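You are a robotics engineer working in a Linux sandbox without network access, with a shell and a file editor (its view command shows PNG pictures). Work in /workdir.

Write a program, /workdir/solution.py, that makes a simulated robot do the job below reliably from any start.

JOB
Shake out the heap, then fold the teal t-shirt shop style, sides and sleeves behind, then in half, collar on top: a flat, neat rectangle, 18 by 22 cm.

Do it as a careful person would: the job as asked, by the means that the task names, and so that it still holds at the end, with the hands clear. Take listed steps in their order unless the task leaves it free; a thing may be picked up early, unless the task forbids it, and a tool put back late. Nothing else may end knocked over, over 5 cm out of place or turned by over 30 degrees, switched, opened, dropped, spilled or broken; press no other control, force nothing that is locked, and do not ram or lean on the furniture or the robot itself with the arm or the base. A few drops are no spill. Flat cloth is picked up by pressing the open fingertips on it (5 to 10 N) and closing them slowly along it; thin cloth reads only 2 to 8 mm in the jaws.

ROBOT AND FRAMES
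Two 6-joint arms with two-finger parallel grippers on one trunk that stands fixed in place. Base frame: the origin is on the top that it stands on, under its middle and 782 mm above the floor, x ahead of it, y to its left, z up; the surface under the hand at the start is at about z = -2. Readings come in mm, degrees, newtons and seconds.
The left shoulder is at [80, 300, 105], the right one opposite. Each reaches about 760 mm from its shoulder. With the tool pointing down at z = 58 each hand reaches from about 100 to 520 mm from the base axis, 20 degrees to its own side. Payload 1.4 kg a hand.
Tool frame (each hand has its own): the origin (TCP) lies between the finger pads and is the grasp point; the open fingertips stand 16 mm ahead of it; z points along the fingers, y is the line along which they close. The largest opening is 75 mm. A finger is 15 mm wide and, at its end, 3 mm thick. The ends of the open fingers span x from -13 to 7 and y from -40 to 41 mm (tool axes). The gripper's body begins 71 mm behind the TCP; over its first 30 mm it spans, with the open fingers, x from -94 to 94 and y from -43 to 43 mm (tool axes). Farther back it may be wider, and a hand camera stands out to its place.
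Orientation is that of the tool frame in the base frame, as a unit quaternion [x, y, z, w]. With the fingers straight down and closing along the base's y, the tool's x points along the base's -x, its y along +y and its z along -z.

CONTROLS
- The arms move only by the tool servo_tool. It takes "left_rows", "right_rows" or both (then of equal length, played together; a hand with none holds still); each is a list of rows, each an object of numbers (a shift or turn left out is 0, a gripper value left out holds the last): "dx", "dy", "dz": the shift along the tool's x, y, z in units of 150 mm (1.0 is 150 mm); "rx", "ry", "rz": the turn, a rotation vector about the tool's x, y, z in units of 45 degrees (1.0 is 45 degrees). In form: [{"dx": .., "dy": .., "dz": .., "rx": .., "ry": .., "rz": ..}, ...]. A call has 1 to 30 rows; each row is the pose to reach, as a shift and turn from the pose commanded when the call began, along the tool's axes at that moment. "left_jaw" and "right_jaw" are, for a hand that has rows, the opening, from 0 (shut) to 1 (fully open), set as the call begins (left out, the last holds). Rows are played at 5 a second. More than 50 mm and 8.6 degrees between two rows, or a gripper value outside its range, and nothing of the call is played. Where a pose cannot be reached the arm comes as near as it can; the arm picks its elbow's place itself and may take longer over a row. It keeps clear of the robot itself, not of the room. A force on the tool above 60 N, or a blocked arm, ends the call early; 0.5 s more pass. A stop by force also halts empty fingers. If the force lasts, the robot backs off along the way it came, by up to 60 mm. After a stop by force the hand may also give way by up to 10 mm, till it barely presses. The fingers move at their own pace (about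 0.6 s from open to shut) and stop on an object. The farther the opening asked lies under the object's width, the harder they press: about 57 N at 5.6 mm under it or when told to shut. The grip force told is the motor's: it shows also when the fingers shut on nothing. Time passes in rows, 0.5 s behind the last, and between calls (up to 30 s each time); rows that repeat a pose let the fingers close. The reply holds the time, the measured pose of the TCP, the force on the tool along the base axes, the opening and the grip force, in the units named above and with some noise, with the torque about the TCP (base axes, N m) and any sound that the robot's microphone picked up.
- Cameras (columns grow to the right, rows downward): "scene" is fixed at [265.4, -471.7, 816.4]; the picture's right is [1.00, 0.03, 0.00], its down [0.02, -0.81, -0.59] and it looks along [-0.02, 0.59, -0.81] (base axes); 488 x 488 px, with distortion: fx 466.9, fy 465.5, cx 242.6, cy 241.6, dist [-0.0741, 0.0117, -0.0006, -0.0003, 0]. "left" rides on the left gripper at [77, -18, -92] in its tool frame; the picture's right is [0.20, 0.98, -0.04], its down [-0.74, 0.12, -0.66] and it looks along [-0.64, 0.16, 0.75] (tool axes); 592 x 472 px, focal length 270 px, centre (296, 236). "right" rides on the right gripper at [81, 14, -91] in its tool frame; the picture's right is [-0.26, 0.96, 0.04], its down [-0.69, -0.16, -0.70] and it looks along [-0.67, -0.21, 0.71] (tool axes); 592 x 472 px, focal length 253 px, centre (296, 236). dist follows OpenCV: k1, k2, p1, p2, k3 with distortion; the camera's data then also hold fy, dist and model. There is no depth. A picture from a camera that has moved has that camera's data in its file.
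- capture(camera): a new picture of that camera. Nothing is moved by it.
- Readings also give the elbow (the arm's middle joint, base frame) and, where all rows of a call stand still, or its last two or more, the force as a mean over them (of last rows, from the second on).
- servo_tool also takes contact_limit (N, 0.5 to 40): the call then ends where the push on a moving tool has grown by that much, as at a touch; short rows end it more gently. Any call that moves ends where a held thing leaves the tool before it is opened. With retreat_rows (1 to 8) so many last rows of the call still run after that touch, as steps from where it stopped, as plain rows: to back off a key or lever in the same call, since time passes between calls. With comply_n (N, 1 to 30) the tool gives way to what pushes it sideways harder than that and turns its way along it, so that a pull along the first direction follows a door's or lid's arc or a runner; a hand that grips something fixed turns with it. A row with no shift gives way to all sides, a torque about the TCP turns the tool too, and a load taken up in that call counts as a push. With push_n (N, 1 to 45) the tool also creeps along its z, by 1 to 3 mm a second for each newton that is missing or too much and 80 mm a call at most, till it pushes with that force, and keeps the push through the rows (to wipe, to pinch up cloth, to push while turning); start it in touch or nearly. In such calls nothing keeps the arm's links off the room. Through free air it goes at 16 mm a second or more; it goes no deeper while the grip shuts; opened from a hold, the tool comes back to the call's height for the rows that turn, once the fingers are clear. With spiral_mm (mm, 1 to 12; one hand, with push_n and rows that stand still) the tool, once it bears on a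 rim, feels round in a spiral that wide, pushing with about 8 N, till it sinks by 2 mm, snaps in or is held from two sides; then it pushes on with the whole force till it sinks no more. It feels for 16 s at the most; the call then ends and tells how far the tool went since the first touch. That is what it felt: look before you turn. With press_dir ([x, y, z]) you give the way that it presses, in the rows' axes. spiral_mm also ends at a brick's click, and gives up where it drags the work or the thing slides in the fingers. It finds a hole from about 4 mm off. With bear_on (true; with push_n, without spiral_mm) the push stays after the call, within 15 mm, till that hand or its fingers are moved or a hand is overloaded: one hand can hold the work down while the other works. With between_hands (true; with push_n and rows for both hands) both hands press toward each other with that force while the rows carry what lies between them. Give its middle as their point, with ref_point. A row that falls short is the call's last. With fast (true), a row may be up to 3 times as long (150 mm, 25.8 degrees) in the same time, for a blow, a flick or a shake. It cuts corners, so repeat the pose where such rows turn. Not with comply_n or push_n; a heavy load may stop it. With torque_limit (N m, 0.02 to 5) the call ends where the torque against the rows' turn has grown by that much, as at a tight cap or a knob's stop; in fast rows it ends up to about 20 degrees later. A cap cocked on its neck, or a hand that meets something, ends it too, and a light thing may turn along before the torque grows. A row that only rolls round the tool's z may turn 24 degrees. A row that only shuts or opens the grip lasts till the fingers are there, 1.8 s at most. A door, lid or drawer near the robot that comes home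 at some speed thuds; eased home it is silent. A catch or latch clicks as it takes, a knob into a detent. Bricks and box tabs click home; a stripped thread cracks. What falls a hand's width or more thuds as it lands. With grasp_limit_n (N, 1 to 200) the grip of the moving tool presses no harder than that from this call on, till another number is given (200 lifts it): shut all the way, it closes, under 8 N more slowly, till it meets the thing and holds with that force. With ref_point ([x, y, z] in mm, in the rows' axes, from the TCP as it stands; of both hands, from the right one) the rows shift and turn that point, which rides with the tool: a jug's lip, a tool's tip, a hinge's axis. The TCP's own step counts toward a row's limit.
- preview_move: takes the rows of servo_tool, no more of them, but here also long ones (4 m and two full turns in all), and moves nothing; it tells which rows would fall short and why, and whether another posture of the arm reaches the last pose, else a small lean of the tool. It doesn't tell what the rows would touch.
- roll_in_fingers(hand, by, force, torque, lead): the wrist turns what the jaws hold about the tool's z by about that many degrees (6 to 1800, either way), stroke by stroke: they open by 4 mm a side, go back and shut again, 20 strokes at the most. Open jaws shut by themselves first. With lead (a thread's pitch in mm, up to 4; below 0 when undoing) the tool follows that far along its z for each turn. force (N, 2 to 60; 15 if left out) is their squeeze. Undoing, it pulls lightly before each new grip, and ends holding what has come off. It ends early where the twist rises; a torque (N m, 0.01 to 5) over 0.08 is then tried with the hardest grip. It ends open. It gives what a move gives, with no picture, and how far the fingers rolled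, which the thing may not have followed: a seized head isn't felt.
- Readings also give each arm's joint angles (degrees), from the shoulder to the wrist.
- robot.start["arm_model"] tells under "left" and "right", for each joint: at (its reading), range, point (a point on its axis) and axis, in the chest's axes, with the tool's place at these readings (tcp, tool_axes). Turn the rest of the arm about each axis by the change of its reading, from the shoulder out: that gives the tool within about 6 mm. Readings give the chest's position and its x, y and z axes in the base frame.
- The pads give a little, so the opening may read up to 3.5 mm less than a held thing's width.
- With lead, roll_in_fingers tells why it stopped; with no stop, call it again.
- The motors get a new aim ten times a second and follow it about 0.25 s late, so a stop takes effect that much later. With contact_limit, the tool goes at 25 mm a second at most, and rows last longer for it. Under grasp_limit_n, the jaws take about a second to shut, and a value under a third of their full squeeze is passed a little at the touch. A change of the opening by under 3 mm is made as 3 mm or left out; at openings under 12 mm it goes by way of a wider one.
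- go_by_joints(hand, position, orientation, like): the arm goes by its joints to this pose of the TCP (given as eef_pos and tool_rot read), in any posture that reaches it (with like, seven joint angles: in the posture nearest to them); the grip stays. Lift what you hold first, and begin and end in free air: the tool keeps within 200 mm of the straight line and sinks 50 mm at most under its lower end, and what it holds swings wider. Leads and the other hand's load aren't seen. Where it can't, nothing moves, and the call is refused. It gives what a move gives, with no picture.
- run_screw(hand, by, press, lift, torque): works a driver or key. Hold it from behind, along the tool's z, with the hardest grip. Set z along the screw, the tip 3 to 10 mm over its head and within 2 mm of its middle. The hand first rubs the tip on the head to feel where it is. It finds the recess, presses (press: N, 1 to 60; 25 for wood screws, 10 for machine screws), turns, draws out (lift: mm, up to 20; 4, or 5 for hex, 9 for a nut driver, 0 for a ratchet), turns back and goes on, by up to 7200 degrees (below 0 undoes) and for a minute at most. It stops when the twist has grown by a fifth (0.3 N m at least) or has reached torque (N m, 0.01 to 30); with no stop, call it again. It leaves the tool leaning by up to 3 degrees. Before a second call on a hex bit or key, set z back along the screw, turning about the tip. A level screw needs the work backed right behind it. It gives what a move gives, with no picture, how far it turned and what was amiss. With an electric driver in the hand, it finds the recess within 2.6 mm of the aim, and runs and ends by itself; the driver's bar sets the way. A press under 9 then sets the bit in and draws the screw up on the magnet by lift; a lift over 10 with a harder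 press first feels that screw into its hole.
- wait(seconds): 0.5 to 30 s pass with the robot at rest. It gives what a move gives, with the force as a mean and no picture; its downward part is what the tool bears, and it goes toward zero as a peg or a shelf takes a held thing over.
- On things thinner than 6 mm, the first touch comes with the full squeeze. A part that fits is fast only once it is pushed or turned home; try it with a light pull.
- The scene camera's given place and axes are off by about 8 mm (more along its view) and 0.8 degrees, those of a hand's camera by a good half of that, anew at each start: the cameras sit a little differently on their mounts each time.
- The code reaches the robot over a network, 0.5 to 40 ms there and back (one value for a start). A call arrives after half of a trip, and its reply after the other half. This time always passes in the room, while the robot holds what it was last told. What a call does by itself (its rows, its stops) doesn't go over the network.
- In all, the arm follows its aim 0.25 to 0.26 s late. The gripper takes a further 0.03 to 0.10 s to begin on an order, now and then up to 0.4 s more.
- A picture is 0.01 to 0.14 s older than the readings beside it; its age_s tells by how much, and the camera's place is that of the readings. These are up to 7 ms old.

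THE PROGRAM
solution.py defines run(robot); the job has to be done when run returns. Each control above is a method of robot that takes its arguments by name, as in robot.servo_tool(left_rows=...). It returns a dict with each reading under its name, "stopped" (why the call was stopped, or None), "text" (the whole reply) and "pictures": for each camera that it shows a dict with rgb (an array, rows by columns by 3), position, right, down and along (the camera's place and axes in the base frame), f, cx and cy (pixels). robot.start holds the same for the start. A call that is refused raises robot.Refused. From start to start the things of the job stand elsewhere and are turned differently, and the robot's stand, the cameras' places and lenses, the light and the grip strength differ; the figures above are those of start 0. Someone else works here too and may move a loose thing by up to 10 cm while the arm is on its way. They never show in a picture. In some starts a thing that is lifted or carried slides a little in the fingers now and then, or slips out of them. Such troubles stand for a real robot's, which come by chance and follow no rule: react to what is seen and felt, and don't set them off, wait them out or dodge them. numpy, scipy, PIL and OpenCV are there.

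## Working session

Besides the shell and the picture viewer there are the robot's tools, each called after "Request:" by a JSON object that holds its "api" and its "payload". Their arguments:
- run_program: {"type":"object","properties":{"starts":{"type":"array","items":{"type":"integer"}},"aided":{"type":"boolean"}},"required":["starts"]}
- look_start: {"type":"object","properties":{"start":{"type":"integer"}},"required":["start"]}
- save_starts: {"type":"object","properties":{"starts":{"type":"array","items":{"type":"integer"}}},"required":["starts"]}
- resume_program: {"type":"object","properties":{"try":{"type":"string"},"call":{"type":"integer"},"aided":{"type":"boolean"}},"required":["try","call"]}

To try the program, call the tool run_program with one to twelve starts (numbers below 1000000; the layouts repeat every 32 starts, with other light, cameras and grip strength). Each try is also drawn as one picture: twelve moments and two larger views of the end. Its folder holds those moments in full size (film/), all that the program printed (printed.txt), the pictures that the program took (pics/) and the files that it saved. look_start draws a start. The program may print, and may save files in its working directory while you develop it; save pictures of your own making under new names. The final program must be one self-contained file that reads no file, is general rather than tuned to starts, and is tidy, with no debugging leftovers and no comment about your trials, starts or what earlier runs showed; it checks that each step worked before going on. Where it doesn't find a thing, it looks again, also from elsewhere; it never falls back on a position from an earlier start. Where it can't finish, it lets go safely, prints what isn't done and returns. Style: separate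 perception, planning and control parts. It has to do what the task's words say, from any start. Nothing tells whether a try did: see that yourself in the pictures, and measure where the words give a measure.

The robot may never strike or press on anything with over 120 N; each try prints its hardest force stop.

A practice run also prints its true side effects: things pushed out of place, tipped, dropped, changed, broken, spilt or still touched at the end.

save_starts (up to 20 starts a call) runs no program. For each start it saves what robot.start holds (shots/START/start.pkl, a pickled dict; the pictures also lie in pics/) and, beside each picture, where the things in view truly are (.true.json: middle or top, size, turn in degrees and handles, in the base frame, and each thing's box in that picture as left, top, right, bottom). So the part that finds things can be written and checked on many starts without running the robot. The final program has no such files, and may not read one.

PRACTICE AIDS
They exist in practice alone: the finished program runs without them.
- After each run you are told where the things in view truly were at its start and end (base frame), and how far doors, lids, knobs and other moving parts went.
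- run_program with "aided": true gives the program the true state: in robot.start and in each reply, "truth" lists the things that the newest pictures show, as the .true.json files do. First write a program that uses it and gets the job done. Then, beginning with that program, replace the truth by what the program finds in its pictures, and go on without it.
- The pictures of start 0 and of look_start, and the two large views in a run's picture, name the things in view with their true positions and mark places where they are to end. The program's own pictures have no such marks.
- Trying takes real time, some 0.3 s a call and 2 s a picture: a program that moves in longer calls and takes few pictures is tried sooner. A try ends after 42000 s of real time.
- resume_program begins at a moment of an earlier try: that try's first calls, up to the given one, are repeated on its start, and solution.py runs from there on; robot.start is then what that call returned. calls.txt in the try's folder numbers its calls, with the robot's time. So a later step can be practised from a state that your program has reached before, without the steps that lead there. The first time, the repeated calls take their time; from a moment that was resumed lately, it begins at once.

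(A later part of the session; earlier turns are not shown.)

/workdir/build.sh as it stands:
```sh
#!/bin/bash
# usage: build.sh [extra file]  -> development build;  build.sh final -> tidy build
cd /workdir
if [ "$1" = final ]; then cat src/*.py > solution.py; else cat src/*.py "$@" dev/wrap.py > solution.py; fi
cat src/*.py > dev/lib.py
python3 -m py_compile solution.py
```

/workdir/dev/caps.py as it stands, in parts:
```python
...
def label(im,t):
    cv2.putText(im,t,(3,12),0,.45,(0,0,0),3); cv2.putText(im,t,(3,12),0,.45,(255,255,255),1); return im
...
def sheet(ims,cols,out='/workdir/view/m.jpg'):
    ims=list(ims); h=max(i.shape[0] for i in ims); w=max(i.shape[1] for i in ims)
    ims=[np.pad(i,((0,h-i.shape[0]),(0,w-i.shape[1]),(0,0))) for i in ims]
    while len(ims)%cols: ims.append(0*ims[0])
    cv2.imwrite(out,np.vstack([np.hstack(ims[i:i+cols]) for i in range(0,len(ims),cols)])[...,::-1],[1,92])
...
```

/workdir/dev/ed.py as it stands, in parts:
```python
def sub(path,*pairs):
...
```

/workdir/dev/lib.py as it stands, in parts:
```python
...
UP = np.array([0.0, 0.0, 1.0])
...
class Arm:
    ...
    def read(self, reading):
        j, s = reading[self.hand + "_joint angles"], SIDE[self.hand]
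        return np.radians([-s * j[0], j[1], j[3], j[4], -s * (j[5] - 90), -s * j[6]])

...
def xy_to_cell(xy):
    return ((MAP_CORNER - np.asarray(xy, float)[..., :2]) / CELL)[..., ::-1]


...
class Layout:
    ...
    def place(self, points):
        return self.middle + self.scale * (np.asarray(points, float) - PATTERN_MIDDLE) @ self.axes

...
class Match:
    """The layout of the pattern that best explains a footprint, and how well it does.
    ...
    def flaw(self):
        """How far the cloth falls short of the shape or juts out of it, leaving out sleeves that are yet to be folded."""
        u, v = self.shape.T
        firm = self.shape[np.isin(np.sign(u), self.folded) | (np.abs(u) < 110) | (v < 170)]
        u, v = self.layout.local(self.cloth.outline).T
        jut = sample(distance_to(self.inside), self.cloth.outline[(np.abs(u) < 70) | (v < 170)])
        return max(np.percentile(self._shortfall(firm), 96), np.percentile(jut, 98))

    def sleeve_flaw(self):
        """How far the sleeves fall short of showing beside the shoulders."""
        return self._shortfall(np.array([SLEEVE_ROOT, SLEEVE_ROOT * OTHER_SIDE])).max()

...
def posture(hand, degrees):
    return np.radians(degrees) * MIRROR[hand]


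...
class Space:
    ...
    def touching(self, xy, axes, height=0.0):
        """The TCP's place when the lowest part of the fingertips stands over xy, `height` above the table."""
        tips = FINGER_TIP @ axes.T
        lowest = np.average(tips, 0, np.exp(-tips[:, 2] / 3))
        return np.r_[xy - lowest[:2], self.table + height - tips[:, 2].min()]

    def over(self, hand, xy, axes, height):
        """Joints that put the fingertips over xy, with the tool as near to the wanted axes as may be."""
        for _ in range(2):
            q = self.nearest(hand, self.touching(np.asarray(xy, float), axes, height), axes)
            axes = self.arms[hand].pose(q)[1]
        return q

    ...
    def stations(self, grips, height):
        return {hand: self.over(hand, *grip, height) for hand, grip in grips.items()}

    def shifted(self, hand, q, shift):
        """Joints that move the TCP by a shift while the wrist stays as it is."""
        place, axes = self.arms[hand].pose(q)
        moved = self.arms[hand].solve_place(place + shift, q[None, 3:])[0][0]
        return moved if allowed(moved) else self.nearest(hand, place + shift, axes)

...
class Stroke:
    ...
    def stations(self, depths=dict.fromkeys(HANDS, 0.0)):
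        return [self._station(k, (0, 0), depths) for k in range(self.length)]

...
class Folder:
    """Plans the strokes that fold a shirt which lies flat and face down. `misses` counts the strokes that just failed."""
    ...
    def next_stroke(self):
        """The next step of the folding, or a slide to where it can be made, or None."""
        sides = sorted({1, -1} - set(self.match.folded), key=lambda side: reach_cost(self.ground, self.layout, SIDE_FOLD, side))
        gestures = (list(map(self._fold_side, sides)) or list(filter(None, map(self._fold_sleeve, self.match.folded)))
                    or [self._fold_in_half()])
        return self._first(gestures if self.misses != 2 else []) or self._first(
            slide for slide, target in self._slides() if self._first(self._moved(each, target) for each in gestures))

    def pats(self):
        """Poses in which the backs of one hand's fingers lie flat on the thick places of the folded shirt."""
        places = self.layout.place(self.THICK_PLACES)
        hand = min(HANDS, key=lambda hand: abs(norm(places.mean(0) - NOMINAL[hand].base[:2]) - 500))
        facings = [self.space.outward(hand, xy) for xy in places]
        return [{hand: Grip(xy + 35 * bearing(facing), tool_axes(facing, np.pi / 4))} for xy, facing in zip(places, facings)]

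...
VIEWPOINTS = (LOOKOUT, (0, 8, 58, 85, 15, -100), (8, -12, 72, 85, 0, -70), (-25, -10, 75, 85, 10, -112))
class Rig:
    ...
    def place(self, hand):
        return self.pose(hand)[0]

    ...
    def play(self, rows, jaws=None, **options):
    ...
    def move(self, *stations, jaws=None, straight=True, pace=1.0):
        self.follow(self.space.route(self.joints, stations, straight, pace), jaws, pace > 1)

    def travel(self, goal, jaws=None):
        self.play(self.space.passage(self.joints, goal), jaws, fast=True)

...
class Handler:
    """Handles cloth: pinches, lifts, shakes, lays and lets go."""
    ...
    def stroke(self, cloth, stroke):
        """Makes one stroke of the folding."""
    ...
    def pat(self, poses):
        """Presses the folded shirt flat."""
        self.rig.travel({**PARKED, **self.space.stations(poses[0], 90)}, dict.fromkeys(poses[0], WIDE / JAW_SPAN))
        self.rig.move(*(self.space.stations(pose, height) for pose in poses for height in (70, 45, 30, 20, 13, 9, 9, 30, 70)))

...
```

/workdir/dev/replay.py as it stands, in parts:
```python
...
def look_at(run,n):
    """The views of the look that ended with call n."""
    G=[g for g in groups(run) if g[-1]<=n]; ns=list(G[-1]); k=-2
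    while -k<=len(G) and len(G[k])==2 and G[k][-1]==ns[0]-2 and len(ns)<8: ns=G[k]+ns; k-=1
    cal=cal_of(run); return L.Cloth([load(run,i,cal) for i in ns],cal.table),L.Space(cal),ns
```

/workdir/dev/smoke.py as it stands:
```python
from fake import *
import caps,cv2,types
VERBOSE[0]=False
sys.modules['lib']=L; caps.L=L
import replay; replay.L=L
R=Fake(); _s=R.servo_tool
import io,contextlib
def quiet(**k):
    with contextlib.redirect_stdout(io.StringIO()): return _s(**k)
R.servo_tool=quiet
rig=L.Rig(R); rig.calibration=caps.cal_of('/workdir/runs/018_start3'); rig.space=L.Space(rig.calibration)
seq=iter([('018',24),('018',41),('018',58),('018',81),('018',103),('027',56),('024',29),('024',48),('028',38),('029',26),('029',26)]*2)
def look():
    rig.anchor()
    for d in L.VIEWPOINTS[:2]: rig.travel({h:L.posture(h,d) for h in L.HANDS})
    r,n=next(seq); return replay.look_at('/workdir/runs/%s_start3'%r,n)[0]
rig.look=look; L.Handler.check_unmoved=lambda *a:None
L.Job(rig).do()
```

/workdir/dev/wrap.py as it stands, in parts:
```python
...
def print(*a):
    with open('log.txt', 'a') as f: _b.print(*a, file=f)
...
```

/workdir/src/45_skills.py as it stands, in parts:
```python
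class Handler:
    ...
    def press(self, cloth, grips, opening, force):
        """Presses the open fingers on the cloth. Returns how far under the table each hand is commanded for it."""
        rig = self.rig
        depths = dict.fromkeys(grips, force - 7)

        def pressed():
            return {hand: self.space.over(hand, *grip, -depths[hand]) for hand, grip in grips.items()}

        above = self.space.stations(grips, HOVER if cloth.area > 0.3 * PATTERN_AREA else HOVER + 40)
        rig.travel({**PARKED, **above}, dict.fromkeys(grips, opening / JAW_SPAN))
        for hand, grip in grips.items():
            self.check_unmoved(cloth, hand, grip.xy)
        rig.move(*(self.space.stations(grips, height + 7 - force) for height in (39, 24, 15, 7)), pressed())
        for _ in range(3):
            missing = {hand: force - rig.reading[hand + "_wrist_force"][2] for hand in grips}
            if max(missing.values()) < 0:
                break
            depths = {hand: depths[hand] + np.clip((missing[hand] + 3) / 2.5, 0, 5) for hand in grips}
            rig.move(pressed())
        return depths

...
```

```bash
cd /workdir && cat dev/logjob.py dev/wrap.py dev/sum.sh dev/replay.py dev/zoom.py; ls runs | tail -20
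```

```text
# ---------------- logging of the job ----------------
T_LIMIT = [650]
_fy = lambda Y: '(%.0f,%.0f,%.0f)' % (*Y.middle, np.degrees(wrap(Y.hemward)))
def _patch(cls, name):
    def deco(f):
        old = getattr(cls, name); setattr(cls, name, lambda self, *a, **k: f(old, self, *a, **k))
    return deco
def _fg(grips, over=None):
    return ' '.join('%s(%.0f,%.0f f%.0f l%.0f)' % (h[0], *g.xy, np.degrees(wrap(heading(g.axes[:, 1]) - np.pi / 2)), np.degrees(np.arcsin(-g.axes[2, 0]))) for h, g in grips.items())
def _fm(M): return 'a%.2f c%.2f f%.0f %s%s %s' % (M.cloth.area / PATTERN_AREA, M.cover, M.flaw(), ('U' if M.face_up else 'D') if M.is_open else 'n', _fy(M.layout), ''.join('+' if s > 0 else '-' for s in M.folded))
@_patch(Spreader, '__init__')
def _(old, self, *a): old(self, *a); print('LOOK', _STATE['n'], _fm(self.match).replace(' D', 's%.0f D' % self.match.sleeve_flaw()))
@_patch(Folder, '__init__')
def _(old, self, *a):
    old(self, *a)
    if len(a) > 2: print('MATCH', _STATE['n'], _fm(self.match), 'k%.3f' % self.layout.scale, *[self.layout.local(self.match.sleeve_tip(s)) for s in (1, -1)], *[np.array([self.match.crease_at(s, v) for v in (35, 150, 250, 310, 375)]) for s in self.match.folded])
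@_patch(Packet, '__init__')
def _(old, self, *a): old(self, *a); print('NOTE packet %.0fx%.0f fill %.2f front %d' % (self.width, self.length, self.fill, self.front_shows))
@_patch(Handler, 'carry_out')
def _(old, self, cloth, m):
    print('PLAN', m.name[:4] + (('>' if m.lays[0].sense > 0 else '<') + _fy(m.lays[0].layout) if m.lays else ''), _fg(m.grips)); _STATE['stroke'] = False; return old(self, cloth, m)
@_patch(Handler, 'stroke')
def _(old, self, cloth, s):
    print('PLAN', s.name.upper() + {0: '', 1: '+', -1: '-'}[s.side], _fg(s.grips), *[p[-1] for p in s.paths.values()]); _STATE['stroke'] = True; return old(self, cloth, s)
@_patch(Handler, 'pat')
def _(old, self, p): print('PLAN PAT', _fg(p[0])); _STATE['stroke'] = True; return old(self, p)
@_patch(Job, '_look')
def _(old, self):
    if _STATE.get('t', 0) > T_LIMIT[0] and not _STATE.get('stroke'): old(self); print('LOOK', _STATE['n']); raise SystemError('time')
    c = old(self)
    if _STATE.get('stroke'): print('LOOK', _STATE['n'], 'a%.2f' % (c.area / PATTERN_AREA)); _STATE['stroke'] = False
    return c
@_patch(Handler, 'recover')
def _(old, self):
    import sys; e = sys.exc_info()[1]
    if e: print('SETBACK', e, '/'.join(f.name for f in _tb.extract_tb(e.__traceback__)[1:] if f.name not in ('_', '<lambda>')))
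    return old(self)

# ---------------- development wrapper ----------------
import time as _time, pickle as _pickle, builtins as _b, traceback as _tb
np.set_printoptions(precision=1, suppress=True, linewidth=200)
cv2.setNumThreads(1)
_STATE = dict(n=0, truth=None, t0=_time.time())
def print(*a):
    with open('log.txt', 'a') as f: _b.print(*a, file=f)
def truth():
    return _STATE['truth']
class _Logged:
    def __init__(s, robot):
        s.robot = robot; s.start = robot.start; s.Refused = robot.Refused; s.last = robot.start
        if 'left_eef_pos' not in s.start: s.start = s.wait(seconds=0.5)
        s.note(s.start)
    def note(s, r):
        t = [t for t in (r.get('truth') or []) if 'shirt' in t['name']]
        if t: _STATE['truth'] = t[0]
        return t[0] if t else None
    def __getattr__(s, name):
        def call(**k):
            _STATE['n'] += 1; n = _STATE['n']
            r = getattr(s.robot, name)(**k); t = s.note(r)
            if name == 'capture':
                pic = dict(r['pictures'][k['camera']]); pic['rgb'] = cv2.imencode('.png', pic['rgb'])[1]
                _pickle.dump(dict(cam=k['camera'], pic=pic, read={a: b for a, b in s.last.items() if a not in ('pictures', 'truth')}, truth=t), open('cap%03d.pkl' % n, 'wb'))
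            elif 'left_eef_pos' in r:
                s.last = r; _STATE['t'] = r['t']
                f = lambda v: '[' + ' '.join('%.0f' % x for x in v) + ']'
                print('  #%d t%.1f w%.0f' % (n, r['t'], _time.time() - _STATE['t0']), *['%s%s F%s w%.1f' % (h[0], f(r[h + '_eef_pos']), f(r[h + '_wrist_force']), r[h + '_width']) for h in HANDS],
                      ('| ' + ''.join(map(f, t['own_corners'] + [t['neck']])) + ' %.2f %.0f' % (t['lies_open'], t['top_z'])) if t else '')
                extra = [l for l in r['text'].split('\n') if not l.startswith(('left_', 'right_', 't:', 'chest', 'stops so')) and 'joints allow' not in l]
                if extra: print('     !', *extra)
            return r
        return call
_fit = Calibration.fit
def _fit2(self, views):
    ok = _fit(self, views); np.save('cal.npy', self.values); print('calibrated', ok, 'table %.1f' % self.table, np.degrees(self.values[1:7]), np.degrees(self.values[13:19])); return ok
Calibration.fit = _fit2
_run = run
def run(robot):
    try: _run(_Logged(robot))
    except Exception:
        print(_tb.format_exc()); _b.print(_tb.format_exc()[-300:])
#!/bin/bash
cd /workdir/runs; for d in $(ls -d $1* | sort -V); do echo -n "${d#*start}:"; grep -E "^(LOOK|MATCH|PLAN|SETBACK|Trace|NOTE|The )|  !" $d/log.txt | sed -e 's/  */ /g; s/; the commanded pose.*//; s/approached as far as the arm can//; s/SETBACK //' | awk -v V="$V" '/^LOOK/{if(NF>3){ if(substr($6,1,1)=="n") printf " #%s[%s]",$2,substr($3,3); else printf " #%s[%s %s]", $2,$5,V?$6:substr($6,1,1)} else printf " #%s",$2; next} /^MATCH/{printf "[%s%s]",$5,V?$6:""; next} /^PLAN/{p=$2; if(!V) sub(/\(.*,/,"(",p); printf " %s", p; next} {printf " |%s|", substr($0,1,100)}'; grep -E "^  #" $d/log.txt | tail -1 | awk '{printf " %s %s",$2,$3}'; echo; done
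from caps import *
def look_at(run,n):
    """The views of the look that ended with call n."""
    G=[g for g in groups(run) if g[-1]<=n]; ns=list(G[-1]); k=-2
    while -k<=len(G) and len(G[k])==2 and G[k][-1]==ns[0]-2 and len(ns)<8: ns=G[k]+ns; k-=1
    cal=cal_of(run); return L.Cloth([load(run,i,cal) for i in ns],cal.table),L.Space(cal),ns
# zoom.py cols w run:n,n|all|-2+ : close merged views, centred on the cloth
from replay import *
cols=int(sys.argv[1]); w=int(sys.argv[2]); ims=[]; half=int(os.environ.get('H',260))
for a in sys.argv[3:]:
    pat,items=a.split(':')
    for run in sorted(glob.glob('/workdir/runs/'+pat),key=lambda r:(r.split('start')[0],int(r.split('start')[1]))):
        N=[int(l.split()[1]) for l in open(run+'/log.txt') if l.startswith('LOOK')]
        for n in (N if items=='all' else N[int(items[:-1]):] if items.endswith('+') else [int(i) if int(i)>0 else N[int(i)] for i in items.split(',')]):
            C,S,ns=look_at(run,n); g=np.linspace(half,-half,w); X,Y=np.meshgrid(C.middle[0]+g,C.middle[1]+g,indexing='ij'); acc=0; W=0
            for v in C.views:
                p,d=v.project(np.dstack([X,Y,0*X+S.table+8])); p[d<1]=-9
                f=cv2.remap(np.dstack([v.rgb,v.free]),p.astype(np.float32),None,cv2.INTER_CUBIC)
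                k=(f[...,3]>250)*(1e-6 if v.camera=='scene' else 1)*(300/(200+np.hypot(X-v.place[0],Y-v.place[1])))**30; acc=acc+f[...,:3]*k[...,None]; W=W+k
            im=(acc/np.maximum(W,1e-40)[...,None]).astype(np.uint8); t=C.views[0].truth
            P=lambda p:tuple(int((half-(p[i]-C.middle[i]))*w/2/half) for i in (1,0))
            if t:
                for p,c in zip(t['own_corners']+[t['neck']],[(255,0,0),(255,0,0),(255,255,0),(255,255,0),(255,0,255)]): cv2.circle(im,P(p),3,c,1)
            (_,wh,_)=cv2.minAreaRect(C.outline.astype(np.float32))
            ims.append(label(im,run.split('start')[-1]+' #%d %dx%d fill %.2f'%(n,min(wh),max(wh),C.area/wh[0]/wh[1])+(' h%d'%(t['top_z']-S.table) if t else '')))
sheet(ims,cols)
022_start3
023_start3
024_start3
025_start3
026_start3
027_start3
028_start3
029_start3
030_start32
030_start34
030_start37
030_start38
030_start39
030_start40
030_start42
030_start44
030_start45
030_start49
030_start52
030_start57
```

```bash
cd /workdir/dev && cat > t.py <<'E'
from replay import *
import cv2
ims=[]
for r,n,h in (('027',56,None),('024',29,1),('024',48,1)):
    C,S,ns=look_at('/workdir/runs/%s_start3'%r,n)
    if h is None:
        M=L.Match(C); hw=M.layout.hemward; print(np.degrees(hw),M.flaw(),M.sleeve_flaw()); continue
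    for f in ((),(-1,),(1,),(1,-1)):
        M=L.Match(C,hw,f); print(r,n,f,np.degrees(M.layout.hemward),M.layout.middle,M.flaw())
        im=np.zeros(C.mask.shape+(3,),np.uint8); im[C.mask]=(0,160,160)
        cv2.polylines(im,[L.xy_to_cell(M.layout.place(M.shape)).astype(np.int32)],True,(255,0,0))
        ims.append(label(im[50:380,100:430].copy(),'%s %d %s'%(r,n,f)))
sheet(ims,4)
E
python3 t.py
```

```text
58.55755342044962 8.3938 17.5752
024 29 () 58.339823591597685 [332.   12.9] 61.513187
024 29 (-1,) 60.35649157164246 [338.7   8.7] 24.889818
024 29 (1,) 58.61710976474643 [276.   43.5] 41.544193
024 29 (1, -1) 59.978994929911025 [338.5   5.8] 73.36615
024 48 () 55.48978819888276 [367.2 -21.3] 138.20776
024 48 (-1,) 57.487382879286116 [314.   14.9] 68.90393
024 48 (1,) 54.671683764267335 [310.3  18.8] 70.30079
024 48 (1, -1) 56.786330150706625 [313.3  15.8] 29.337992
```

View /workdir/view/m.jpg

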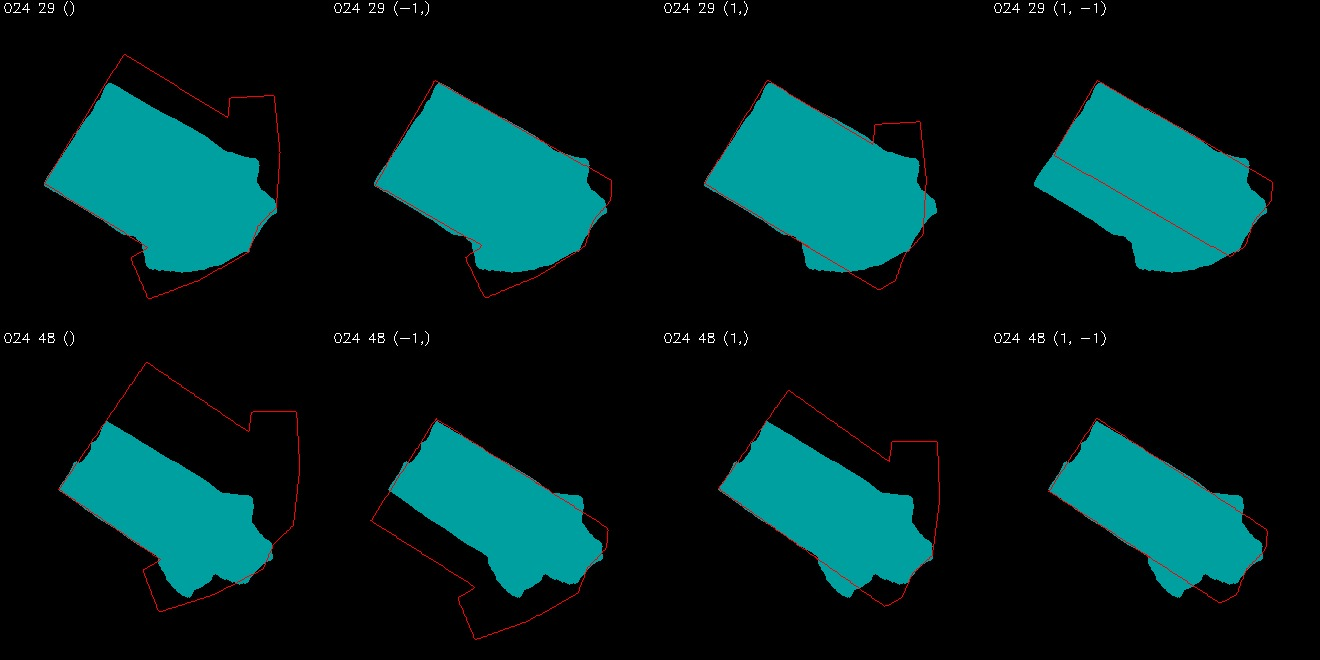

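```bash
cd /workdir && ./build.sh dev/logjob.py && cd dev && head -20 fake.py && sed -i 's/^L.Job(rig).do()/L.Job.TOLERANCES=(28,40)\nL.Job(rig).do()/' smoke.py && rm -f log.txt && time python3 smoke.py 2>&1 | tail -20; grep -v '^  #' log.txt | cut -c1-220 | tail -40
```

```text
"""Kinematic stand-in for the robot, to catch planning errors without a try."""
import sys,pickle; sys.path.insert(0,'/workdir'); import numpy as np
import solution as L
from scipy.spatial.transform import Rotation
L.print=print
class Fake:
    class Refused(Exception): pass
    def __init__(s):
        s.q={h:L.JOINT_HOME.copy() for h in L.HANDS}; s.w={h:75. for h in L.HANDS}; s.t=0; s.start=s.read()
    def read(s):
        r=dict(stopped=None,text='',t=s.t)
        for h in L.HANDS:
            d=np.degrees(s.q[h]); g=L.SIDE[h]; r[h+'_joint angles']=[-g*d[0],d[1],0,d[2],d[3],90-g*d[4],-g*d[5]]
            r[h+'_eef_pos']=L.NOMINAL[h].pose(s.q[h])[0]; r[h+'_width']=s.w[h]; r[h+'_wrist_force']=np.zeros(3)
        return r
    def capture(s,camera): return dict(pictures={camera:s.pics[camera]})
    def go_by_joints(s,hand,position,orientation):
        s.q[hand]=L.NOMINAL[hand].solve(np.array(position),Rotation.from_quat(orientation).as_matrix()); return s.read()
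    def wait(s,seconds): s.t+=seconds; return s.read()
    def servo_tool(s,**k):
LOOK 0 a0.94 c0.94 f8s18 D(333,9,59) 
MATCH 0 a0.94 c0.94 f8 D(333,9,59)  k0.990 [205.1 291.6] [-218.9  331.7]
PLAN SIDE- l(563,97 f29 l30) r(372,-195 f-7 l10) [473.1 152.   14.    0. ] [ 297.  -149.2   14.     0. ]
LOOK 0 a0.70
MATCH 0 a0.70 c0.92 f25 D(339,9,60) - k0.988 [196.8 266.9] [-100.5  344.8] [89.2 89.1 87.9 90.8 53.5]
PLAN SIDE+ l(302,250 f60 l10) r(152,-52 f104 l10) [396.8 195.9  14.    0. ] [228.6 -95.5  14.    0. ]
LOOK 0 a0.51
MATCH 0 a0.51 c0.92 f30 D(314,15,57) -+ k0.993 [126.8 320.1] [-113.3  327. ] [ 84.9  87.9  90.2 105.9  64. ] [ 85.9  88.6 101.4 125.1  52.1]
PLAN SLEEVE- r(341,-134 f57 l10) [257.8 -61.1  16.    0. ]
LOOK 0 a0.51
MATCH 0 a0.51 c0.97 f7 D(339,18,60) -+ k0.988 [ 87.  226.6] [-89.  234.8] [84.8 87.  88.7 85.1 81. ] [87.7 86.7 85.9 85.3 85. ]
PLAN SLIDE l(428,171 f-30 l10) r(265,-111 f-30 l10) [452.  155.6   0.   -0.1] [ 265.  -111.3    0.    -0.1]
LOOK 0 a0.27
Traceback (most recent call last):
  File "/workdir/dev/smoke.py", line 19, in <module>
    L.Job(rig).do()
    ~~~~~~~~~~~~~^^
  File "/workdir/solution.py", line 1734, in do
    raise Setback("the shirt is not folded neatly")
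solution.Setback: the shirt is not folded neatly
real	0m32.448s
user	0m32.566s
sys	0m0.080s
grep: log.txt: No such file or directory
```

```bash
cd /workdir/dev && for s in 32 34 39 44 52; do grep -B2 "PLAN HALVE" ../runs/030_start$s/log.txt | grep MATCH | cut -c1-60 | sed "s/^/$s /"; done; cat > smoke2.py <<'E'
exec(open('smoke.py').read().split('seq=')[0])
L.Handler.check_unmoved=lambda *a:None
import glob,re
for run in sorted(glob.glob('/workdir/runs/030_*')):
    ls=[l for l in open(run+'/log.txt') if l.startswith(('MATCH','PLAN'))]
    for a,b in zip(ls,ls[1:]):
        if b.startswith('PLAN HALVE') and a.startswith('MATCH'):
            n=int(a.split()[1]); h=float(re.search(r',(-?\d+)\)',a).group(1))
            C,S,_=replay.look_at(run,n); rig.space=S; rig.travel(L.PARKED)
            F=L.Folder(S,L.Match(C,np.radians(h),(1,-1)),0); s=F.next_stroke()
            if s is None: print('NONE'); continue
            H=L.Handler(rig)
            try:
                H.stroke(C,s); rig.travel({h:L.posture(h,L.VIEWPOINTS[1]) for h in L.HANDS})
                if s.name=='halve': H.pat(F.pats()); rig.travel({h:L.posture(h,L.LOOKOUT) for h in L.HANDS})
            except L.Setback as e: print('SETBACK',e)
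            break
E
time python3 smoke2.py 2>&1 | cut -c1-200
```

```text
34 MATCH 318 a0.53 c0.98 f7 D(327,46,45) -+ k0.993 [None, None]
39 MATCH 254 a0.49 c0.94 f13 D(330,36,47) -+ k0.970 [None, None
39 MATCH 269 a0.49 c0.94 f14 D(326,32,48) -+ k0.968 [None, None
39 MATCH 284 a0.49 c0.94 f14 D(325,28,49) -+ k0.970 [None, None
39 MATCH 296 a0.49 c0.94 f13 D(325,29,49) -+ k0.970 [None, None
39 MATCH 310 a0.48 c0.94 f12 D(323,26,50) -+ k0.968 [None, None
44 MATCH 278 a0.52 c0.97 f9 D(339,-16,28) +- k0.992 [None, None
44 MATCH 294 a0.52 c0.97 f8 D(337,-16,28) +- k0.991 [None, None
44 MATCH 309 a0.51 c0.97 f9 D(335,-18,28) +- k0.988 [None, None
44 MATCH 325 a0.51 c0.97 f9 D(331,-20,29) +- k0.986 [None, None
44 MATCH 342 a0.51 c0.97 f8 D(325,-23,30) +- k0.985 [None, None
44 MATCH 358 a0.51 c0.97 f8 D(320,-26,31) +- k0.985 [None, None
52 MATCH 333 a0.49 c0.94 f17 D(347,38,49) +- k0.981 [None, None
52 MATCH 352 a0.49 c0.94 f17 D(347,37,50) +- k0.982 [None, None
52 MATCH 366 a0.50 c0.94 f16 D(349,32,51) +- k0.983 [None, None
52 MATCH 382 a0.50 c0.94 f20 D(347,26,54) +- k0.990 [None, None
52 MATCH 399 a0.51 c0.94 f22 D(346,23,55) +- k0.992 [None, None
52 MATCH 416 a0.51 c0.94 f21 D(345,15,58) +- k0.993 [None, None
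52 MATCH 434 a0.51 c0.94 f24 D(342,8,62) +- k0.993 [None, None]
52 MATCH 452 a0.52 c0.95 f22 D(340,3,63) +- k0.996 [None, None]
MATCH 0 a0.53 c0.98 f8 D(327,46,45) +- k0.995 [ 89.3 216.5] [-88.8 218.8] [96.4 89.5 87.6 87.5 84.2] [88.3 90.5 88.6 87.1 83.2]
PLAN SLIDE l(453,174 f-45 l10) r(222,-60 f135 l10) [452.8 156.8   0.    0.2] [ 264.4 -112.3    0.     0.2]
MATCH 0 a0.54 c0.97 f15 D(395,-8,16) +- k0.997 [100.3 215.9] [-91.8 238.3] [ 93.2 103.9  97.8  92.2  85.9] [97.9 92.3 91.3 90.4 84.6]
PLAN HALVE l(195,1 f-74 l30) r(244,-118 f91 l38) [534.1 101.2  18.    0. ] [559.4 -31.9  18.    0. ]
SETBACK the way is not clear
MATCH 0 a0.53 c0.97 f9 D(361,116,26) +- k0.996 [ 92.4 325.9] [-95.3 239.6] [96.6 87.1 89.2 90.3 91. ] [79.7 91.7 94.7 91.7 84.8]
PLAN SLIDE l(523,194 f-64 l10) r(227,51 f116 l20) [522.5 185.8   0.   -0. ] [224.6  46.9   0.   -0. ]
MATCH 0 a0.49 c0.95 f14 D(330,36,47) +- k0.973 [ 83.4 399.5] [-85.5 218.3] [85.6 85.3 80.9 79.4 82.4] [85.7 84.5 85.1 82.2 79. ]
PLAN SLIDE l(449,165 f-43 l10) r(231,-71 f137 l10) [504.2 152.6   0.   -0.1] [258.2 -53.8   0.   -0.1]
MATCH 0 a0.53 c0.97 f7 D(337,-27,27) +- k1.001 [ 93.8 306.2] [-97.1 325.7] [82.2 89.5 92.9 92.8 90.3] [79.  90.3 93.4 95.8 95.7]
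PLAN HALVE l(125,-62 f-78 l30) r(203,-178 f117 l38) [457.8 117.6  18.    0. ] [510.1 -17.8  18.    0. ]
PLAN PAT r(443,91 f46 l45)
MATCH 0 a0.50 c0.96 f15 D(357,24,27) +- k0.978 [ 87.6 283. ] [-89.9 225.1] [85.8 86.9 86.7 87.1 85.8] [78.1 89.3 88.6 84.  73.8]
PLAN HALVE l(152,-11 f-63 l38) r(208,-113 f132 l38) [471.5 155.3  18.    0. ] [525.3  45.3  18.    0. ]
SETBACK the way is not clear
MATCH 0 a0.52 c0.97 f8 D(339,-16,28) +- k0.994 [ 91.6 233.5] [-89.8 230.6] [80.  92.1 90.9 87.7 80.4] [86.  89.1 89.3 88.2 84.9]
PLAN HALVE l(136,-55 f-77 l38) r(193,-169 f118 l38) [455.6 119.5  18.    0. ] [522.    3.9  18.    0. ]
PLAN PAT r(442,103 f47 l45)
MATCH 0 a0.53 c0.98 f7 D(370,17,34) +- k1.001 [ 93.7 242.1] [-93.  229.3] [83.3 92.  93.1 91.6 89.5] [81.7 92.2 92.3 92.2 89.1]
PLAN HALVE l(169,-37 f-56 l38) r(254,-147 f109 l20) [468.5 171.5  18.    0. ] [543.4  47.4  18.    0. ]
SETBACK the way is not clear
MATCH 0 a0.52 c0.96 f12 D(352,-49,24) +- k0.994 [ 92.5 218.4] [-90.9 330.9] [87.5 93.2 91.3 89.2 79.3] [88.3 90.8 88.1 90.3 87.9]
PLAN HALVE l(146,-78 f-81 l38) r(213,-186 f99 l38) [484.3  82.1  18.    0. ] [523.4 -45.   18.    0. ]
PLAN PAT l(466,20 f-35 l45)
MATCH 0 a0.49 c0.94 f16 D(348,38,49) +- k0.983 [ 94.3 216.1] [-93.7 334.5] [80.6 94.1 90.5 83.5 72.4] [93.6 85.3 85.4 92.4 88.8]
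PLAN HALVE l(178,-77 f-56 l38) r(281,-145 f94 l38) [417.1 207.4  18.    0. ] [504.  112.6  18.    0. ]
SETBACK the way is not clear
MATCH 0 a0.52 c0.97 f8 D(349,21,54) +- k0.991 [ 94.7 221.1] [-95.8 335. ] [79.2 93.6 91.9 89.7 87.4] [88.  87.7 88.3 94.2 91.1]
PLAN HALVE l(185,-94 f-66 l38) r(288,-182 f99 l30) [391.6 192.   18.    0. ] [511.8 118.2  18.    0. ]
PLAN PAT r(401,168 f54 l45)
real	0m16.660s
user	0m16.801s
sys	0m0.054s
```

```bash
cd /workdir/dev && sed -i "s/except L.Setback as e: print('SETBACK',e)/except L.Setback as e: print('SETBACK',e,[(f.name,f.line[:70]) for f in L._tb.extract_tb(e.__traceback__)[2:-1]])/" smoke2.py && python3 smoke2.py 2>&1 | grep SETB | cut -c1-400
```

```text
SETBACK the way is not clear [('_', "print('PLAN', s.name.upper() + {0: '', 1: '+', -1: '-'}[s.side], _fg(s"), ('stroke', 'self.pinch(cloth, stroke.grips, NARROW)'), ('pinch', 'self.press(cloth, grips, opening, self.PINCH_FORCE)'), ('press', 'rig.move(pressed())'), ('move', 'self.follow(self.space.route(self.joints, stations, straight, pace), j')]
SETBACK the way is not clear [('_', "print('PLAN', s.name.upper() + {0: '', 1: '+', -1: '-'}[s.side], _fg(s"), ('stroke', 'self.pinch(cloth, stroke.grips, NARROW)'), ('pinch', 'self.press(cloth, grips, opening, self.PINCH_FORCE)'), ('press', 'rig.move(pressed())'), ('move', 'self.follow(self.space.route(self.joints, stations, straight, pace), j')]
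SETBACK the way is not clear [('_', "print('PLAN', s.name.upper() + {0: '', 1: '+', -1: '-'}[s.side], _fg(s"), ('stroke', 'self.pinch(cloth, stroke.grips, NARROW)'), ('pinch', 'self.press(cloth, grips, opening, self.PINCH_FORCE)'), ('press', 'rig.move(pressed())'), ('move', 'self.follow(self.space.route(self.joints, stations, straight, pace), j')]
SETBACK the way is not clear [('_', "print('PLAN', s.name.upper() + {0: '', 1: '+', -1: '-'}[s.side], _fg(s"), ('stroke', 'self.pinch(cloth, stroke.grips, NARROW)'), ('pinch', 'self.press(cloth, grips, opening, self.PINCH_FORCE)'), ('press', 'rig.move(pressed())'), ('move', 'self.follow(self.space.route(self.joints, stations, straight, pace), j')]
```

```bash
cd /workdir/dev && cat ed.py && python3 - <<'E'
from ed import sub
sub('45_skills.py','''        depths = dict.fromkeys(grips, force - 7)

        def pressed():
            return {hand: self.space.over(hand, *grip, -depths[hand]) for hand, grip in grips.items()}
''','''        depths, touching = dict.fromkeys(grips, force - 7), self.space.stations(grips, 0)

        def pressed():
            return {hand: self.space.shifted(hand, q, -depths[hand] * UP) for hand, q in touching.items()}
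''')
sub('45_skills.py','''            rig.move(pressed())
        return depths''','''            rig.play([{**rig.joints, **pressed()}])
        return depths''')
E
cd .. && ./build.sh dev/logjob.py && cd dev && python3 smoke2.py 2>&1 | grep -c SETB; python3 smoke.py 2>&1 | cut -c1-150 | head -24
```

```text
def sub(path,*pairs):
    path='/workdir/'+path; s=open(path).read()
    for a,b in zip(pairs[::2],pairs[1::2]):
        if isinstance(a,tuple):
            i=s.index(a[0]); j=s.index(a[1],i+1) if a[1] else len(s); s=s[:i]+b+s[j:]
        else:
            assert s.count(a)==1,(s.count(a),a); s=s.replace(a,b)
    open(path,'w').write(s)
4
LOOK 0 a0.21 c0.20 f246 n(289,323,-64) 
PLAN heap l(379,178 f64 l10)
LOOK 0 a0.29 c0.28 f248 n(388,244,4) 
PLAN end l(320,12 f-72 l10)
LOOK 0 a0.38 c0.38 f189 n(352,29,80) 
PLAN ends<(440,0,155) l(269,242 f-103 l10) r(230,-119 f105 l10)
LOOK 0 a0.72 c0.75 f141 U(303,45,-155) 
PLAN shou<(350,-30,60) l(403,211 f-30 l10) r(494,10 f83 l30)
LOOK 0 a0.76 c0.79 f77s24 D(323,11,2) 
PLAN hem>(350,-10,65) l(511,156 f47 l10) r(516,-107 f-26 l20)
LOOK 0 a0.94 c0.94 f8s18 D(333,9,59) 
MATCH 0 a0.94 c0.94 f8 D(333,9,59)  k0.990 [205.1 291.6] [-218.9  331.7]
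PLAN SIDE- l(563,97 f29 l30) r(372,-195 f-7 l10) [473.1 152.   14.    0. ] [ 297.  -149.2   14.     0. ]
LOOK 0 a0.70
MATCH 0 a0.70 c0.92 f25 D(339,9,60) - k0.988 [196.8 266.9] [-100.5  344.8] [89.2 89.1 87.9 90.8 53.5]
PLAN SIDE+ l(302,250 f60 l10) r(152,-52 f104 l10) [396.8 195.9  14.    0. ] [228.6 -95.5  14.    0. ]
LOOK 0 a0.51
MATCH 0 a0.51 c0.92 f30 D(314,15,57) -+ k0.993 [126.8 320.1] [-113.3  327. ] [ 84.9  87.9  90.2 105.9  64. ] [ 85.9  88.6 101.4 125.1  52.1]
PLAN SLEEVE- r(341,-134 f57 l10) [257.8 -61.1  16.    0. ]
LOOK 0 a0.51
MATCH 0 a0.51 c0.97 f7 D(339,18,60) -+ k0.988 [ 87.  226.6] [-89.  234.8] [84.8 87.  88.7 85.1 81. ] [87.7 86.7 85.9 85.3 85. ]
PLAN SLIDE l(428,171 f-30 l10) r(265,-111 f-30 l10) [452.  155.6   0.   -0.1] [ 265.  -111.3    0.    -0.1]
LOOK 0 a0.27
LOOK 0 a0.27 c0.27 f214 n(510,196,-121) Traceback (most recent call last):
  File "<stdin>", line 2, in <module>
  File "/workdir/dev/ed.py", line 2, in sub
    path='/workdir/'+path; s=open(path).read()
                             ~~~~^^^^^^
FileNotFoundError: [Errno 2] No such file or directory: '/workdir/45_skills.py'
```

```bash
cd /workdir/dev && python3 - <<'E'
from ed import sub
sub('src/45_skills.py','''        depths = dict.fromkeys(grips, force - 7)

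        def pressed():
            return {hand: self.space.over(hand, *grip, -depths[hand]) for hand, grip in grips.items()}
''','''        depths, touching = dict.fromkeys(grips, force - 7), self.space.stations(grips, 0)

        def pressed():
            return {hand: self.space.shifted(hand, q, -depths[hand] * UP) for hand, q in touching.items()}
''','''            rig.move(pressed())
        return depths''','''            rig.play([{**rig.joints, **pressed()}])
        return depths''')
E
cd .. && ./build.sh dev/logjob.py && cd dev && python3 smoke2.py 2>&1 | grep -E "SETB|Error|PLAN" | cut -c1-100
```

```text
PLAN SLIDE l(453,174 f-45 l10) r(222,-60 f135 l10) [452.8 156.8   0.    0.2] [ 264.4 -112.3    0.   
PLAN HALVE l(195,1 f-74 l30) r(244,-118 f91 l38) [534.1 101.2  18.    0. ] [559.4 -31.9  18.    0. ]
PLAN PAT l(523,51 f-28 l45)
PLAN SLIDE l(523,194 f-64 l10) r(227,51 f116 l20) [522.5 185.8   0.   -0. ] [224.6  46.9   0.   -0. 
PLAN SLIDE l(449,165 f-43 l10) r(231,-71 f137 l10) [504.2 152.6   0.   -0.1] [258.2 -53.8   0.   -0.
PLAN HALVE l(125,-62 f-78 l30) r(203,-178 f117 l38) [457.8 117.6  18.    0. ] [510.1 -17.8  18.    0
PLAN PAT r(443,91 f46 l45)
PLAN HALVE l(152,-11 f-63 l38) r(208,-113 f132 l38) [471.5 155.3  18.    0. ] [525.3  45.3  18.    0
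PLAN PAT r(460,141 f48 l45)
PLAN HALVE l(136,-55 f-77 l38) r(193,-169 f118 l38) [455.6 119.5  18.    0. ] [522.    3.9  18.    0
PLAN PAT r(442,103 f47 l45)
PLAN HALVE l(169,-37 f-56 l38) r(254,-147 f109 l20) [468.5 171.5  18.    0. ] [543.4  47.4  18.    0
PLAN PAT r(463,145 f48 l45)
PLAN HALVE l(146,-78 f-81 l38) r(213,-186 f99 l38) [484.3  82.1  18.    0. ] [523.4 -45.   18.    0.
PLAN PAT l(466,20 f-35 l45)
PLAN HALVE l(178,-77 f-56 l38) r(281,-145 f94 l38) [417.1 207.4  18.    0. ] [504.  112.6  18.    0.
PLAN PAT r(408,181 f54 l45)
PLAN HALVE l(185,-94 f-66 l38) r(288,-182 f99 l30) [391.6 192.   18.    0. ] [511.8 118.2  18.    0.
PLAN PAT r(401,168 f54 l45)
```

Request:
{"api": "run_program", "payload": {"starts": [65,67,68,75,78,79,80,82,83,85,86,87], "aided": true}}

```text
start 65: the simulator could not run this start; take another

start 67: the simulator could not run this start; take another

start 68: the simulator could not run this start; take another

start 75: the simulator could not run this start; take another

start 78: the simulator could not run this start; take another

start 79: the simulator could not run this start; take another

start 80: the simulator could not run this start; take another

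start 82: the simulator could not run this start; take another

start 83: the simulator could not run this start; take another

start 85: the simulator could not run this start; take another

start 86: the simulator could not run this start; take another

start 87: the simulator could not run this start; take another
```

```bash
cd /workdir && ls runs | tail -4; ls -la solution.py; df -h /workdir /tmp | cat; du -sh runs; python3 -c "import solution; print(solution.run)"
```

```text
031_start83
031_start85
031_start86
031_start87
-rw-r--r-- 1 agent agent 92828 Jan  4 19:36 solution.py
Filesystem      Size  Used Avail Use% Mounted on
/dev/vda        252G  6.0G   76G   8% /
/dev/vda        252G  6.0G   76G   8% /
4.5G	runs
<function run at 0x7f9ce33296c0>
```

```bash
cd /workdir && ls -laR runs/031_start83 runs/031_start65 | head -30; free -m
```

```text
runs/031_start65:
total 8292
drwxr-xr-x  4 agent agent   4096 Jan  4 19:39 .
drwxr-xr-x 92 agent agent   4096 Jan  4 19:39 ..
drwxr-xr-x  2 agent agent   4096 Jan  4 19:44 .link
-rw-r--r--  1 agent agent    376 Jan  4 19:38 cal.npy
-rw-r--r--  1 agent agent 494534 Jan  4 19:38 cap004.pkl
-rw-r--r--  1 agent agent 482547 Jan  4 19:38 cap005.pkl
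-rw-r--r--  1 agent agent 451462 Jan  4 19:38 cap007.pkl
-rw-r--r--  1 agent agent 419025 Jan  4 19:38 cap008.pkl
-rw-r--r--  1 agent agent 479789 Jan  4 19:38 cap010.pkl
-rw-r--r--  1 agent agent 461856 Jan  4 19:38 cap011.pkl
-rw-r--r--  1 agent agent 473223 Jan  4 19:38 cap013.pkl
-rw-r--r--  1 agent agent 463812 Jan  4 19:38 cap014.pkl
-rw-r--r--  1 agent agent 432251 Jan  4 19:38 cap015.pkl
-rw-r--r--  1 agent agent 481669 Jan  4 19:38 cap017.pkl
-rw-r--r--  1 agent agent 458708 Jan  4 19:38 cap018.pkl
-rw-r--r--  1 agent agent 482914 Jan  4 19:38 cap020.pkl
-rw-r--r--  1 agent agent 457324 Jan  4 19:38 cap021.pkl
-rw-r--r--  1 agent agent 477809 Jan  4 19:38 cap023.pkl
-rw-r--r--  1 agent agent 475029 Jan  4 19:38 cap024.pkl
-rw-r--r--  1 agent agent 466726 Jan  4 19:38 cap026.pkl
-rw-r--r--  1 agent agent 450864 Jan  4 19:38 cap027.pkl
-rw-r--r--  1 agent agent 431900 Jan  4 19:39 cap029.pkl
-rw-r--r--  1 agent agent   2807 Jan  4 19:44 log.txt
drwxr-xr-x  2 agent agent   4096 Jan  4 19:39 pics
-rw-r--r--  1 agent agent      0 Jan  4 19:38 printed.txt
-rw-r--r--  1 agent agent  92828 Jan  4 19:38 solution.py

runs/031_start65/.link:
               total        used        free      shared  buff/cache   available
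Mem:            3984         359        3513          13         357        3625
Swap:              0           0           0
```

```bash
cd /workdir && ls -d runs/031*; for d in runs/031*; do echo $d $(ls $d | wc -l) $(grep -c '^  #' $d/log.txt) $(tail -1 $d/log.txt | cut -c1-100); done; cat runs/031_start65/log.txt | cut -c1-170; for d in runs/030*; do grep -m1 '#16 ' $d/log.txt | cut -c1-30; done | head -3
```

```text
runs/031_start65
runs/031_start67
runs/031_start68
runs/031_start75
runs/031_start78
runs/031_start79
runs/031_start80
runs/031_start82
runs/031_start83
runs/031_start85
runs/031_start86
runs/031_start87
runs/031_start65 23 18 #36 t34.4 w376 l[278 228 38] F[2 -2 1] w3.1 r[299 -258 347] F[-1 -1 1] w0.0 | [192 64 4][240 101 -
runs/031_start67 21 17 #33 t31.9 w344 l[276 233 41] F[1 -1 1] w5.2 r[299 -260 347] F[1 -0 1] w0.0 | [261 45 7][270 115 35
runs/031_start68 28 30 #53 t52.9 w394 l[277 234 39] F[2 0 1] w2.9 r[300 -260 346] F[1 1 2] w0.0 | [226 -50 16][357 -150 1
runs/031_start75 28 24 #47 t44.9 w362 l[450 66 12] F[2 -0 15] w43.8 r[301 -260 348] F[1 0 0] w0.0 | [293 119 15][309 120
runs/031_start78 30 28 #53 t49.5 w365 l[299 259 345] F[0 -1 1] w0.0 r[267 -124 74] F[-1 -0 -2] w4.1 | [315 -24 46][264 -1
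runs/031_start79 28 25 #48 t40.5 w342 l[344 36 18] F[-2 1 7] w44.4 r[298 -258 347] F[0 -1 1] w0.0 | [349 18 3][355 106 19
runs/031_start80 28 30 #53 t50.0 w347 l[300 259 347] F[1 -0 1] w0.0 r[293 -162 74] F[2 -0 -2] w3.3 | [293 -157 59][234 -1
runs/031_start82 24 26 #45 t46.3 w342 l[299 260 346] F[2 0 2] w0.0 r[226 -117 71] F[-0 0 -1] w3.9 | [228 -137 65][294 -86
runs/031_start83 29 42 #66 t59.7 w378 l[293 193 506] F[1 -1 1] w3.1 r[313 -168 479] F[1 1 2] w2.9 | [324 77 298][317 176
runs/031_start85 32 31 #58 t57.5 w381 l[276 -10 253] F[-1 0 -2] w4.1 r[297 -260 346] F[-0 1 2] w0.0 | [286 -91 27][236 -1
runs/031_start86 28 30 #53 t57.1 w392 l[299 259 345] F[1 1 1] w0.0 r[278 -98 146] F[2 3 1] w3.0 | [267 -110 134][266 53 -
runs/031_start87 28 29 #52 t46.3 w314 l[299 258 346] F[0 1 2] w0.0 r[302 -158 70] F[0 0 -2] w3.9 | [204 90 -4][264 213 -4
  #1 t0.7 w0 l[400 297 121] F[-1 0 -0] w75.0 r[397 -298 131] F[0 0 0] w75.0 | [328 249 -2][381 272 -2][389 260 8][287 219 -3][417 190 -2] 0.23 98
  #2 t1.5 w1 l[400 297 121] F[-0 1 -0] w75.0 r[397 -298 131] F[-0 1 -0] w75.0 | [328 249 -2][381 272 -2][389 260 8][287 219 -3][417 190 -2] 0.23 98
  #3 t2.6 w2 l[223 233 191] F[1 -0 2] w0.0 r[223 -233 191] F[0 1 1] w0.0 | [328 249 -2][381 272 -2][389 260 8][287 219 -3][417 190 -2] 0.23 98
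  #6 t4.2 w4 l[367 206 280] F[-3 -1 -2] w0.0 r[367 -206 280] F[-2 1 -2] w0.0 | [328 249 -2][381 272 -2][389 260 8][287 219 -3][417 190 -2] 0.23 98
  #9 t5.2 w5 l[421 138 328] F[-3 1 -3] w0.0 r[420 -139 328] F[-3 0 -3] w0.0 | [328 249 -2][381 272 -2][389 260 8][287 219 -3][417 190 -2] 0.23 98
  #12 t6.3 w7 l[272 125 356] F[1 1 2] w0.0 r[274 -125 357] F[1 -1 2] w0.0 | [328 249 -2][381 272 -2][389 260 8][287 219 -3][417 190 -2] 0.23 98
calibrated True table -2.9 [0.1 0.3 0.  2.5 0.4 0.3] [ 0.1 -0.1 -0.  -1.7  2.   1.2]
  #16 t9.0 w12 l[272 125 356] F[1 -0 1] w0.0 r[274 -126 356] F[0 0 1] w0.0 | [328 249 -2][381 272 -2][389 260 8][287 219 -3][417 190 -2] 0.23 98
  #19 t10.0 w13 l[431 216 331] F[-1 0 -2] w0.0 r[431 -215 327] F[-2 0 -3] w0.0 | [328 249 -2][381 272 -2][389 260 8][287 219 -3][417 190 -2] 0.23 98
  #22 t11.1 w15 l[336 296 331] F[2 0 1] w0.0 r[339 -298 332] F[1 -1 2] w0.0 | [328 249 -2][381 272 -2][389 260 8][287 219 -3][417 190 -2] 0.23 98
  #25 t12.4 w17 l[304 112 332] F[0 1 -1] w0.0 r[302 -112 330] F[0 0 1] w0.0 | [328 249 -2][381 272 -2][389 260 8][287 219 -3][417 190 -2] 0.23 98
LOOK 27 a0.23 c0.23 f236 n(251,373,-88) 
PLAN heap l(337,175 f-96 l10)
  #28 t15.7 w20 l[335 170 127] F[-2 0 -0] w44.2 r[299 -258 347] F[1 -1 1] w0.0 | [328 249 -2][381 272 -2][389 260 8][287 219 -3][417 190 -2] 0.23 98
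  #30 t17.4 w37 l[336 171 19] F[-2 -2 20] w44.5 r[299 -258 347] F[1 -1 1] w0.0 | [328 249 -2][382 272 -2][390 261 9][287 219 -3][422 182 -2] 0.23 74
  #31 t23.0 w196 l[336 172 18] F[-1 -0 17] w7.3 r[299 -258 347] F[-0 -2 -0] w0.0 | [328 249 -2][382 273 -2][391 262 9][287 219 -3][414 175 -2] 0.23 76
  #32 t24.4 w243 l[336 172 26] F[0 -1 -1] w3.4 r[299 -258 347] F[1 -1 2] w0.0 | [328 249 -2][382 273 -2][391 262 9][287 219 -3][416 177 -2] 0.23 78
  #33 t25.3 w255 l[336 171 75] F[-0 0 -2] w3.4 r[299 -258 347] F[0 -1 -0] w0.0 | [329 249 -2][383 273 -2][392 261 11][288 219 -3][407 171 17] 0.22 123
  #34 t26.1 w262 l[336 171 75] F[-0 1 -1] w3.4 r[299 -258 347] F[-1 -1 -0] w0.0 | [329 249 -2][383 273 -2][392 261 11][288 219 -3][407 172 17] 0.22 123
  #35 t32.6 w348 l[277 21 207] F[-2 3 -4] w3.1 r[299 -258 347] F[0 -0 -0] w0.0 | [198 55 7][235 82 -2][263 89 62][259 8 57][339 68 148] 0.16 247
  #36 t34.4 w376 l[278 228 38] F[2 -2 1] w3.1 r[299 -258 347] F[-1 -1 1] w0.0 | [192 64 4][240 101 -1][241 148 12][268 98 -3][285 247 -2] 0.20 87
  #16 t8.8 w15 l[272 126 355] 
  #16 t8.5 w15 l[276 126 360] 
  #16 t8.8 w13 l[272 128 354] 
```

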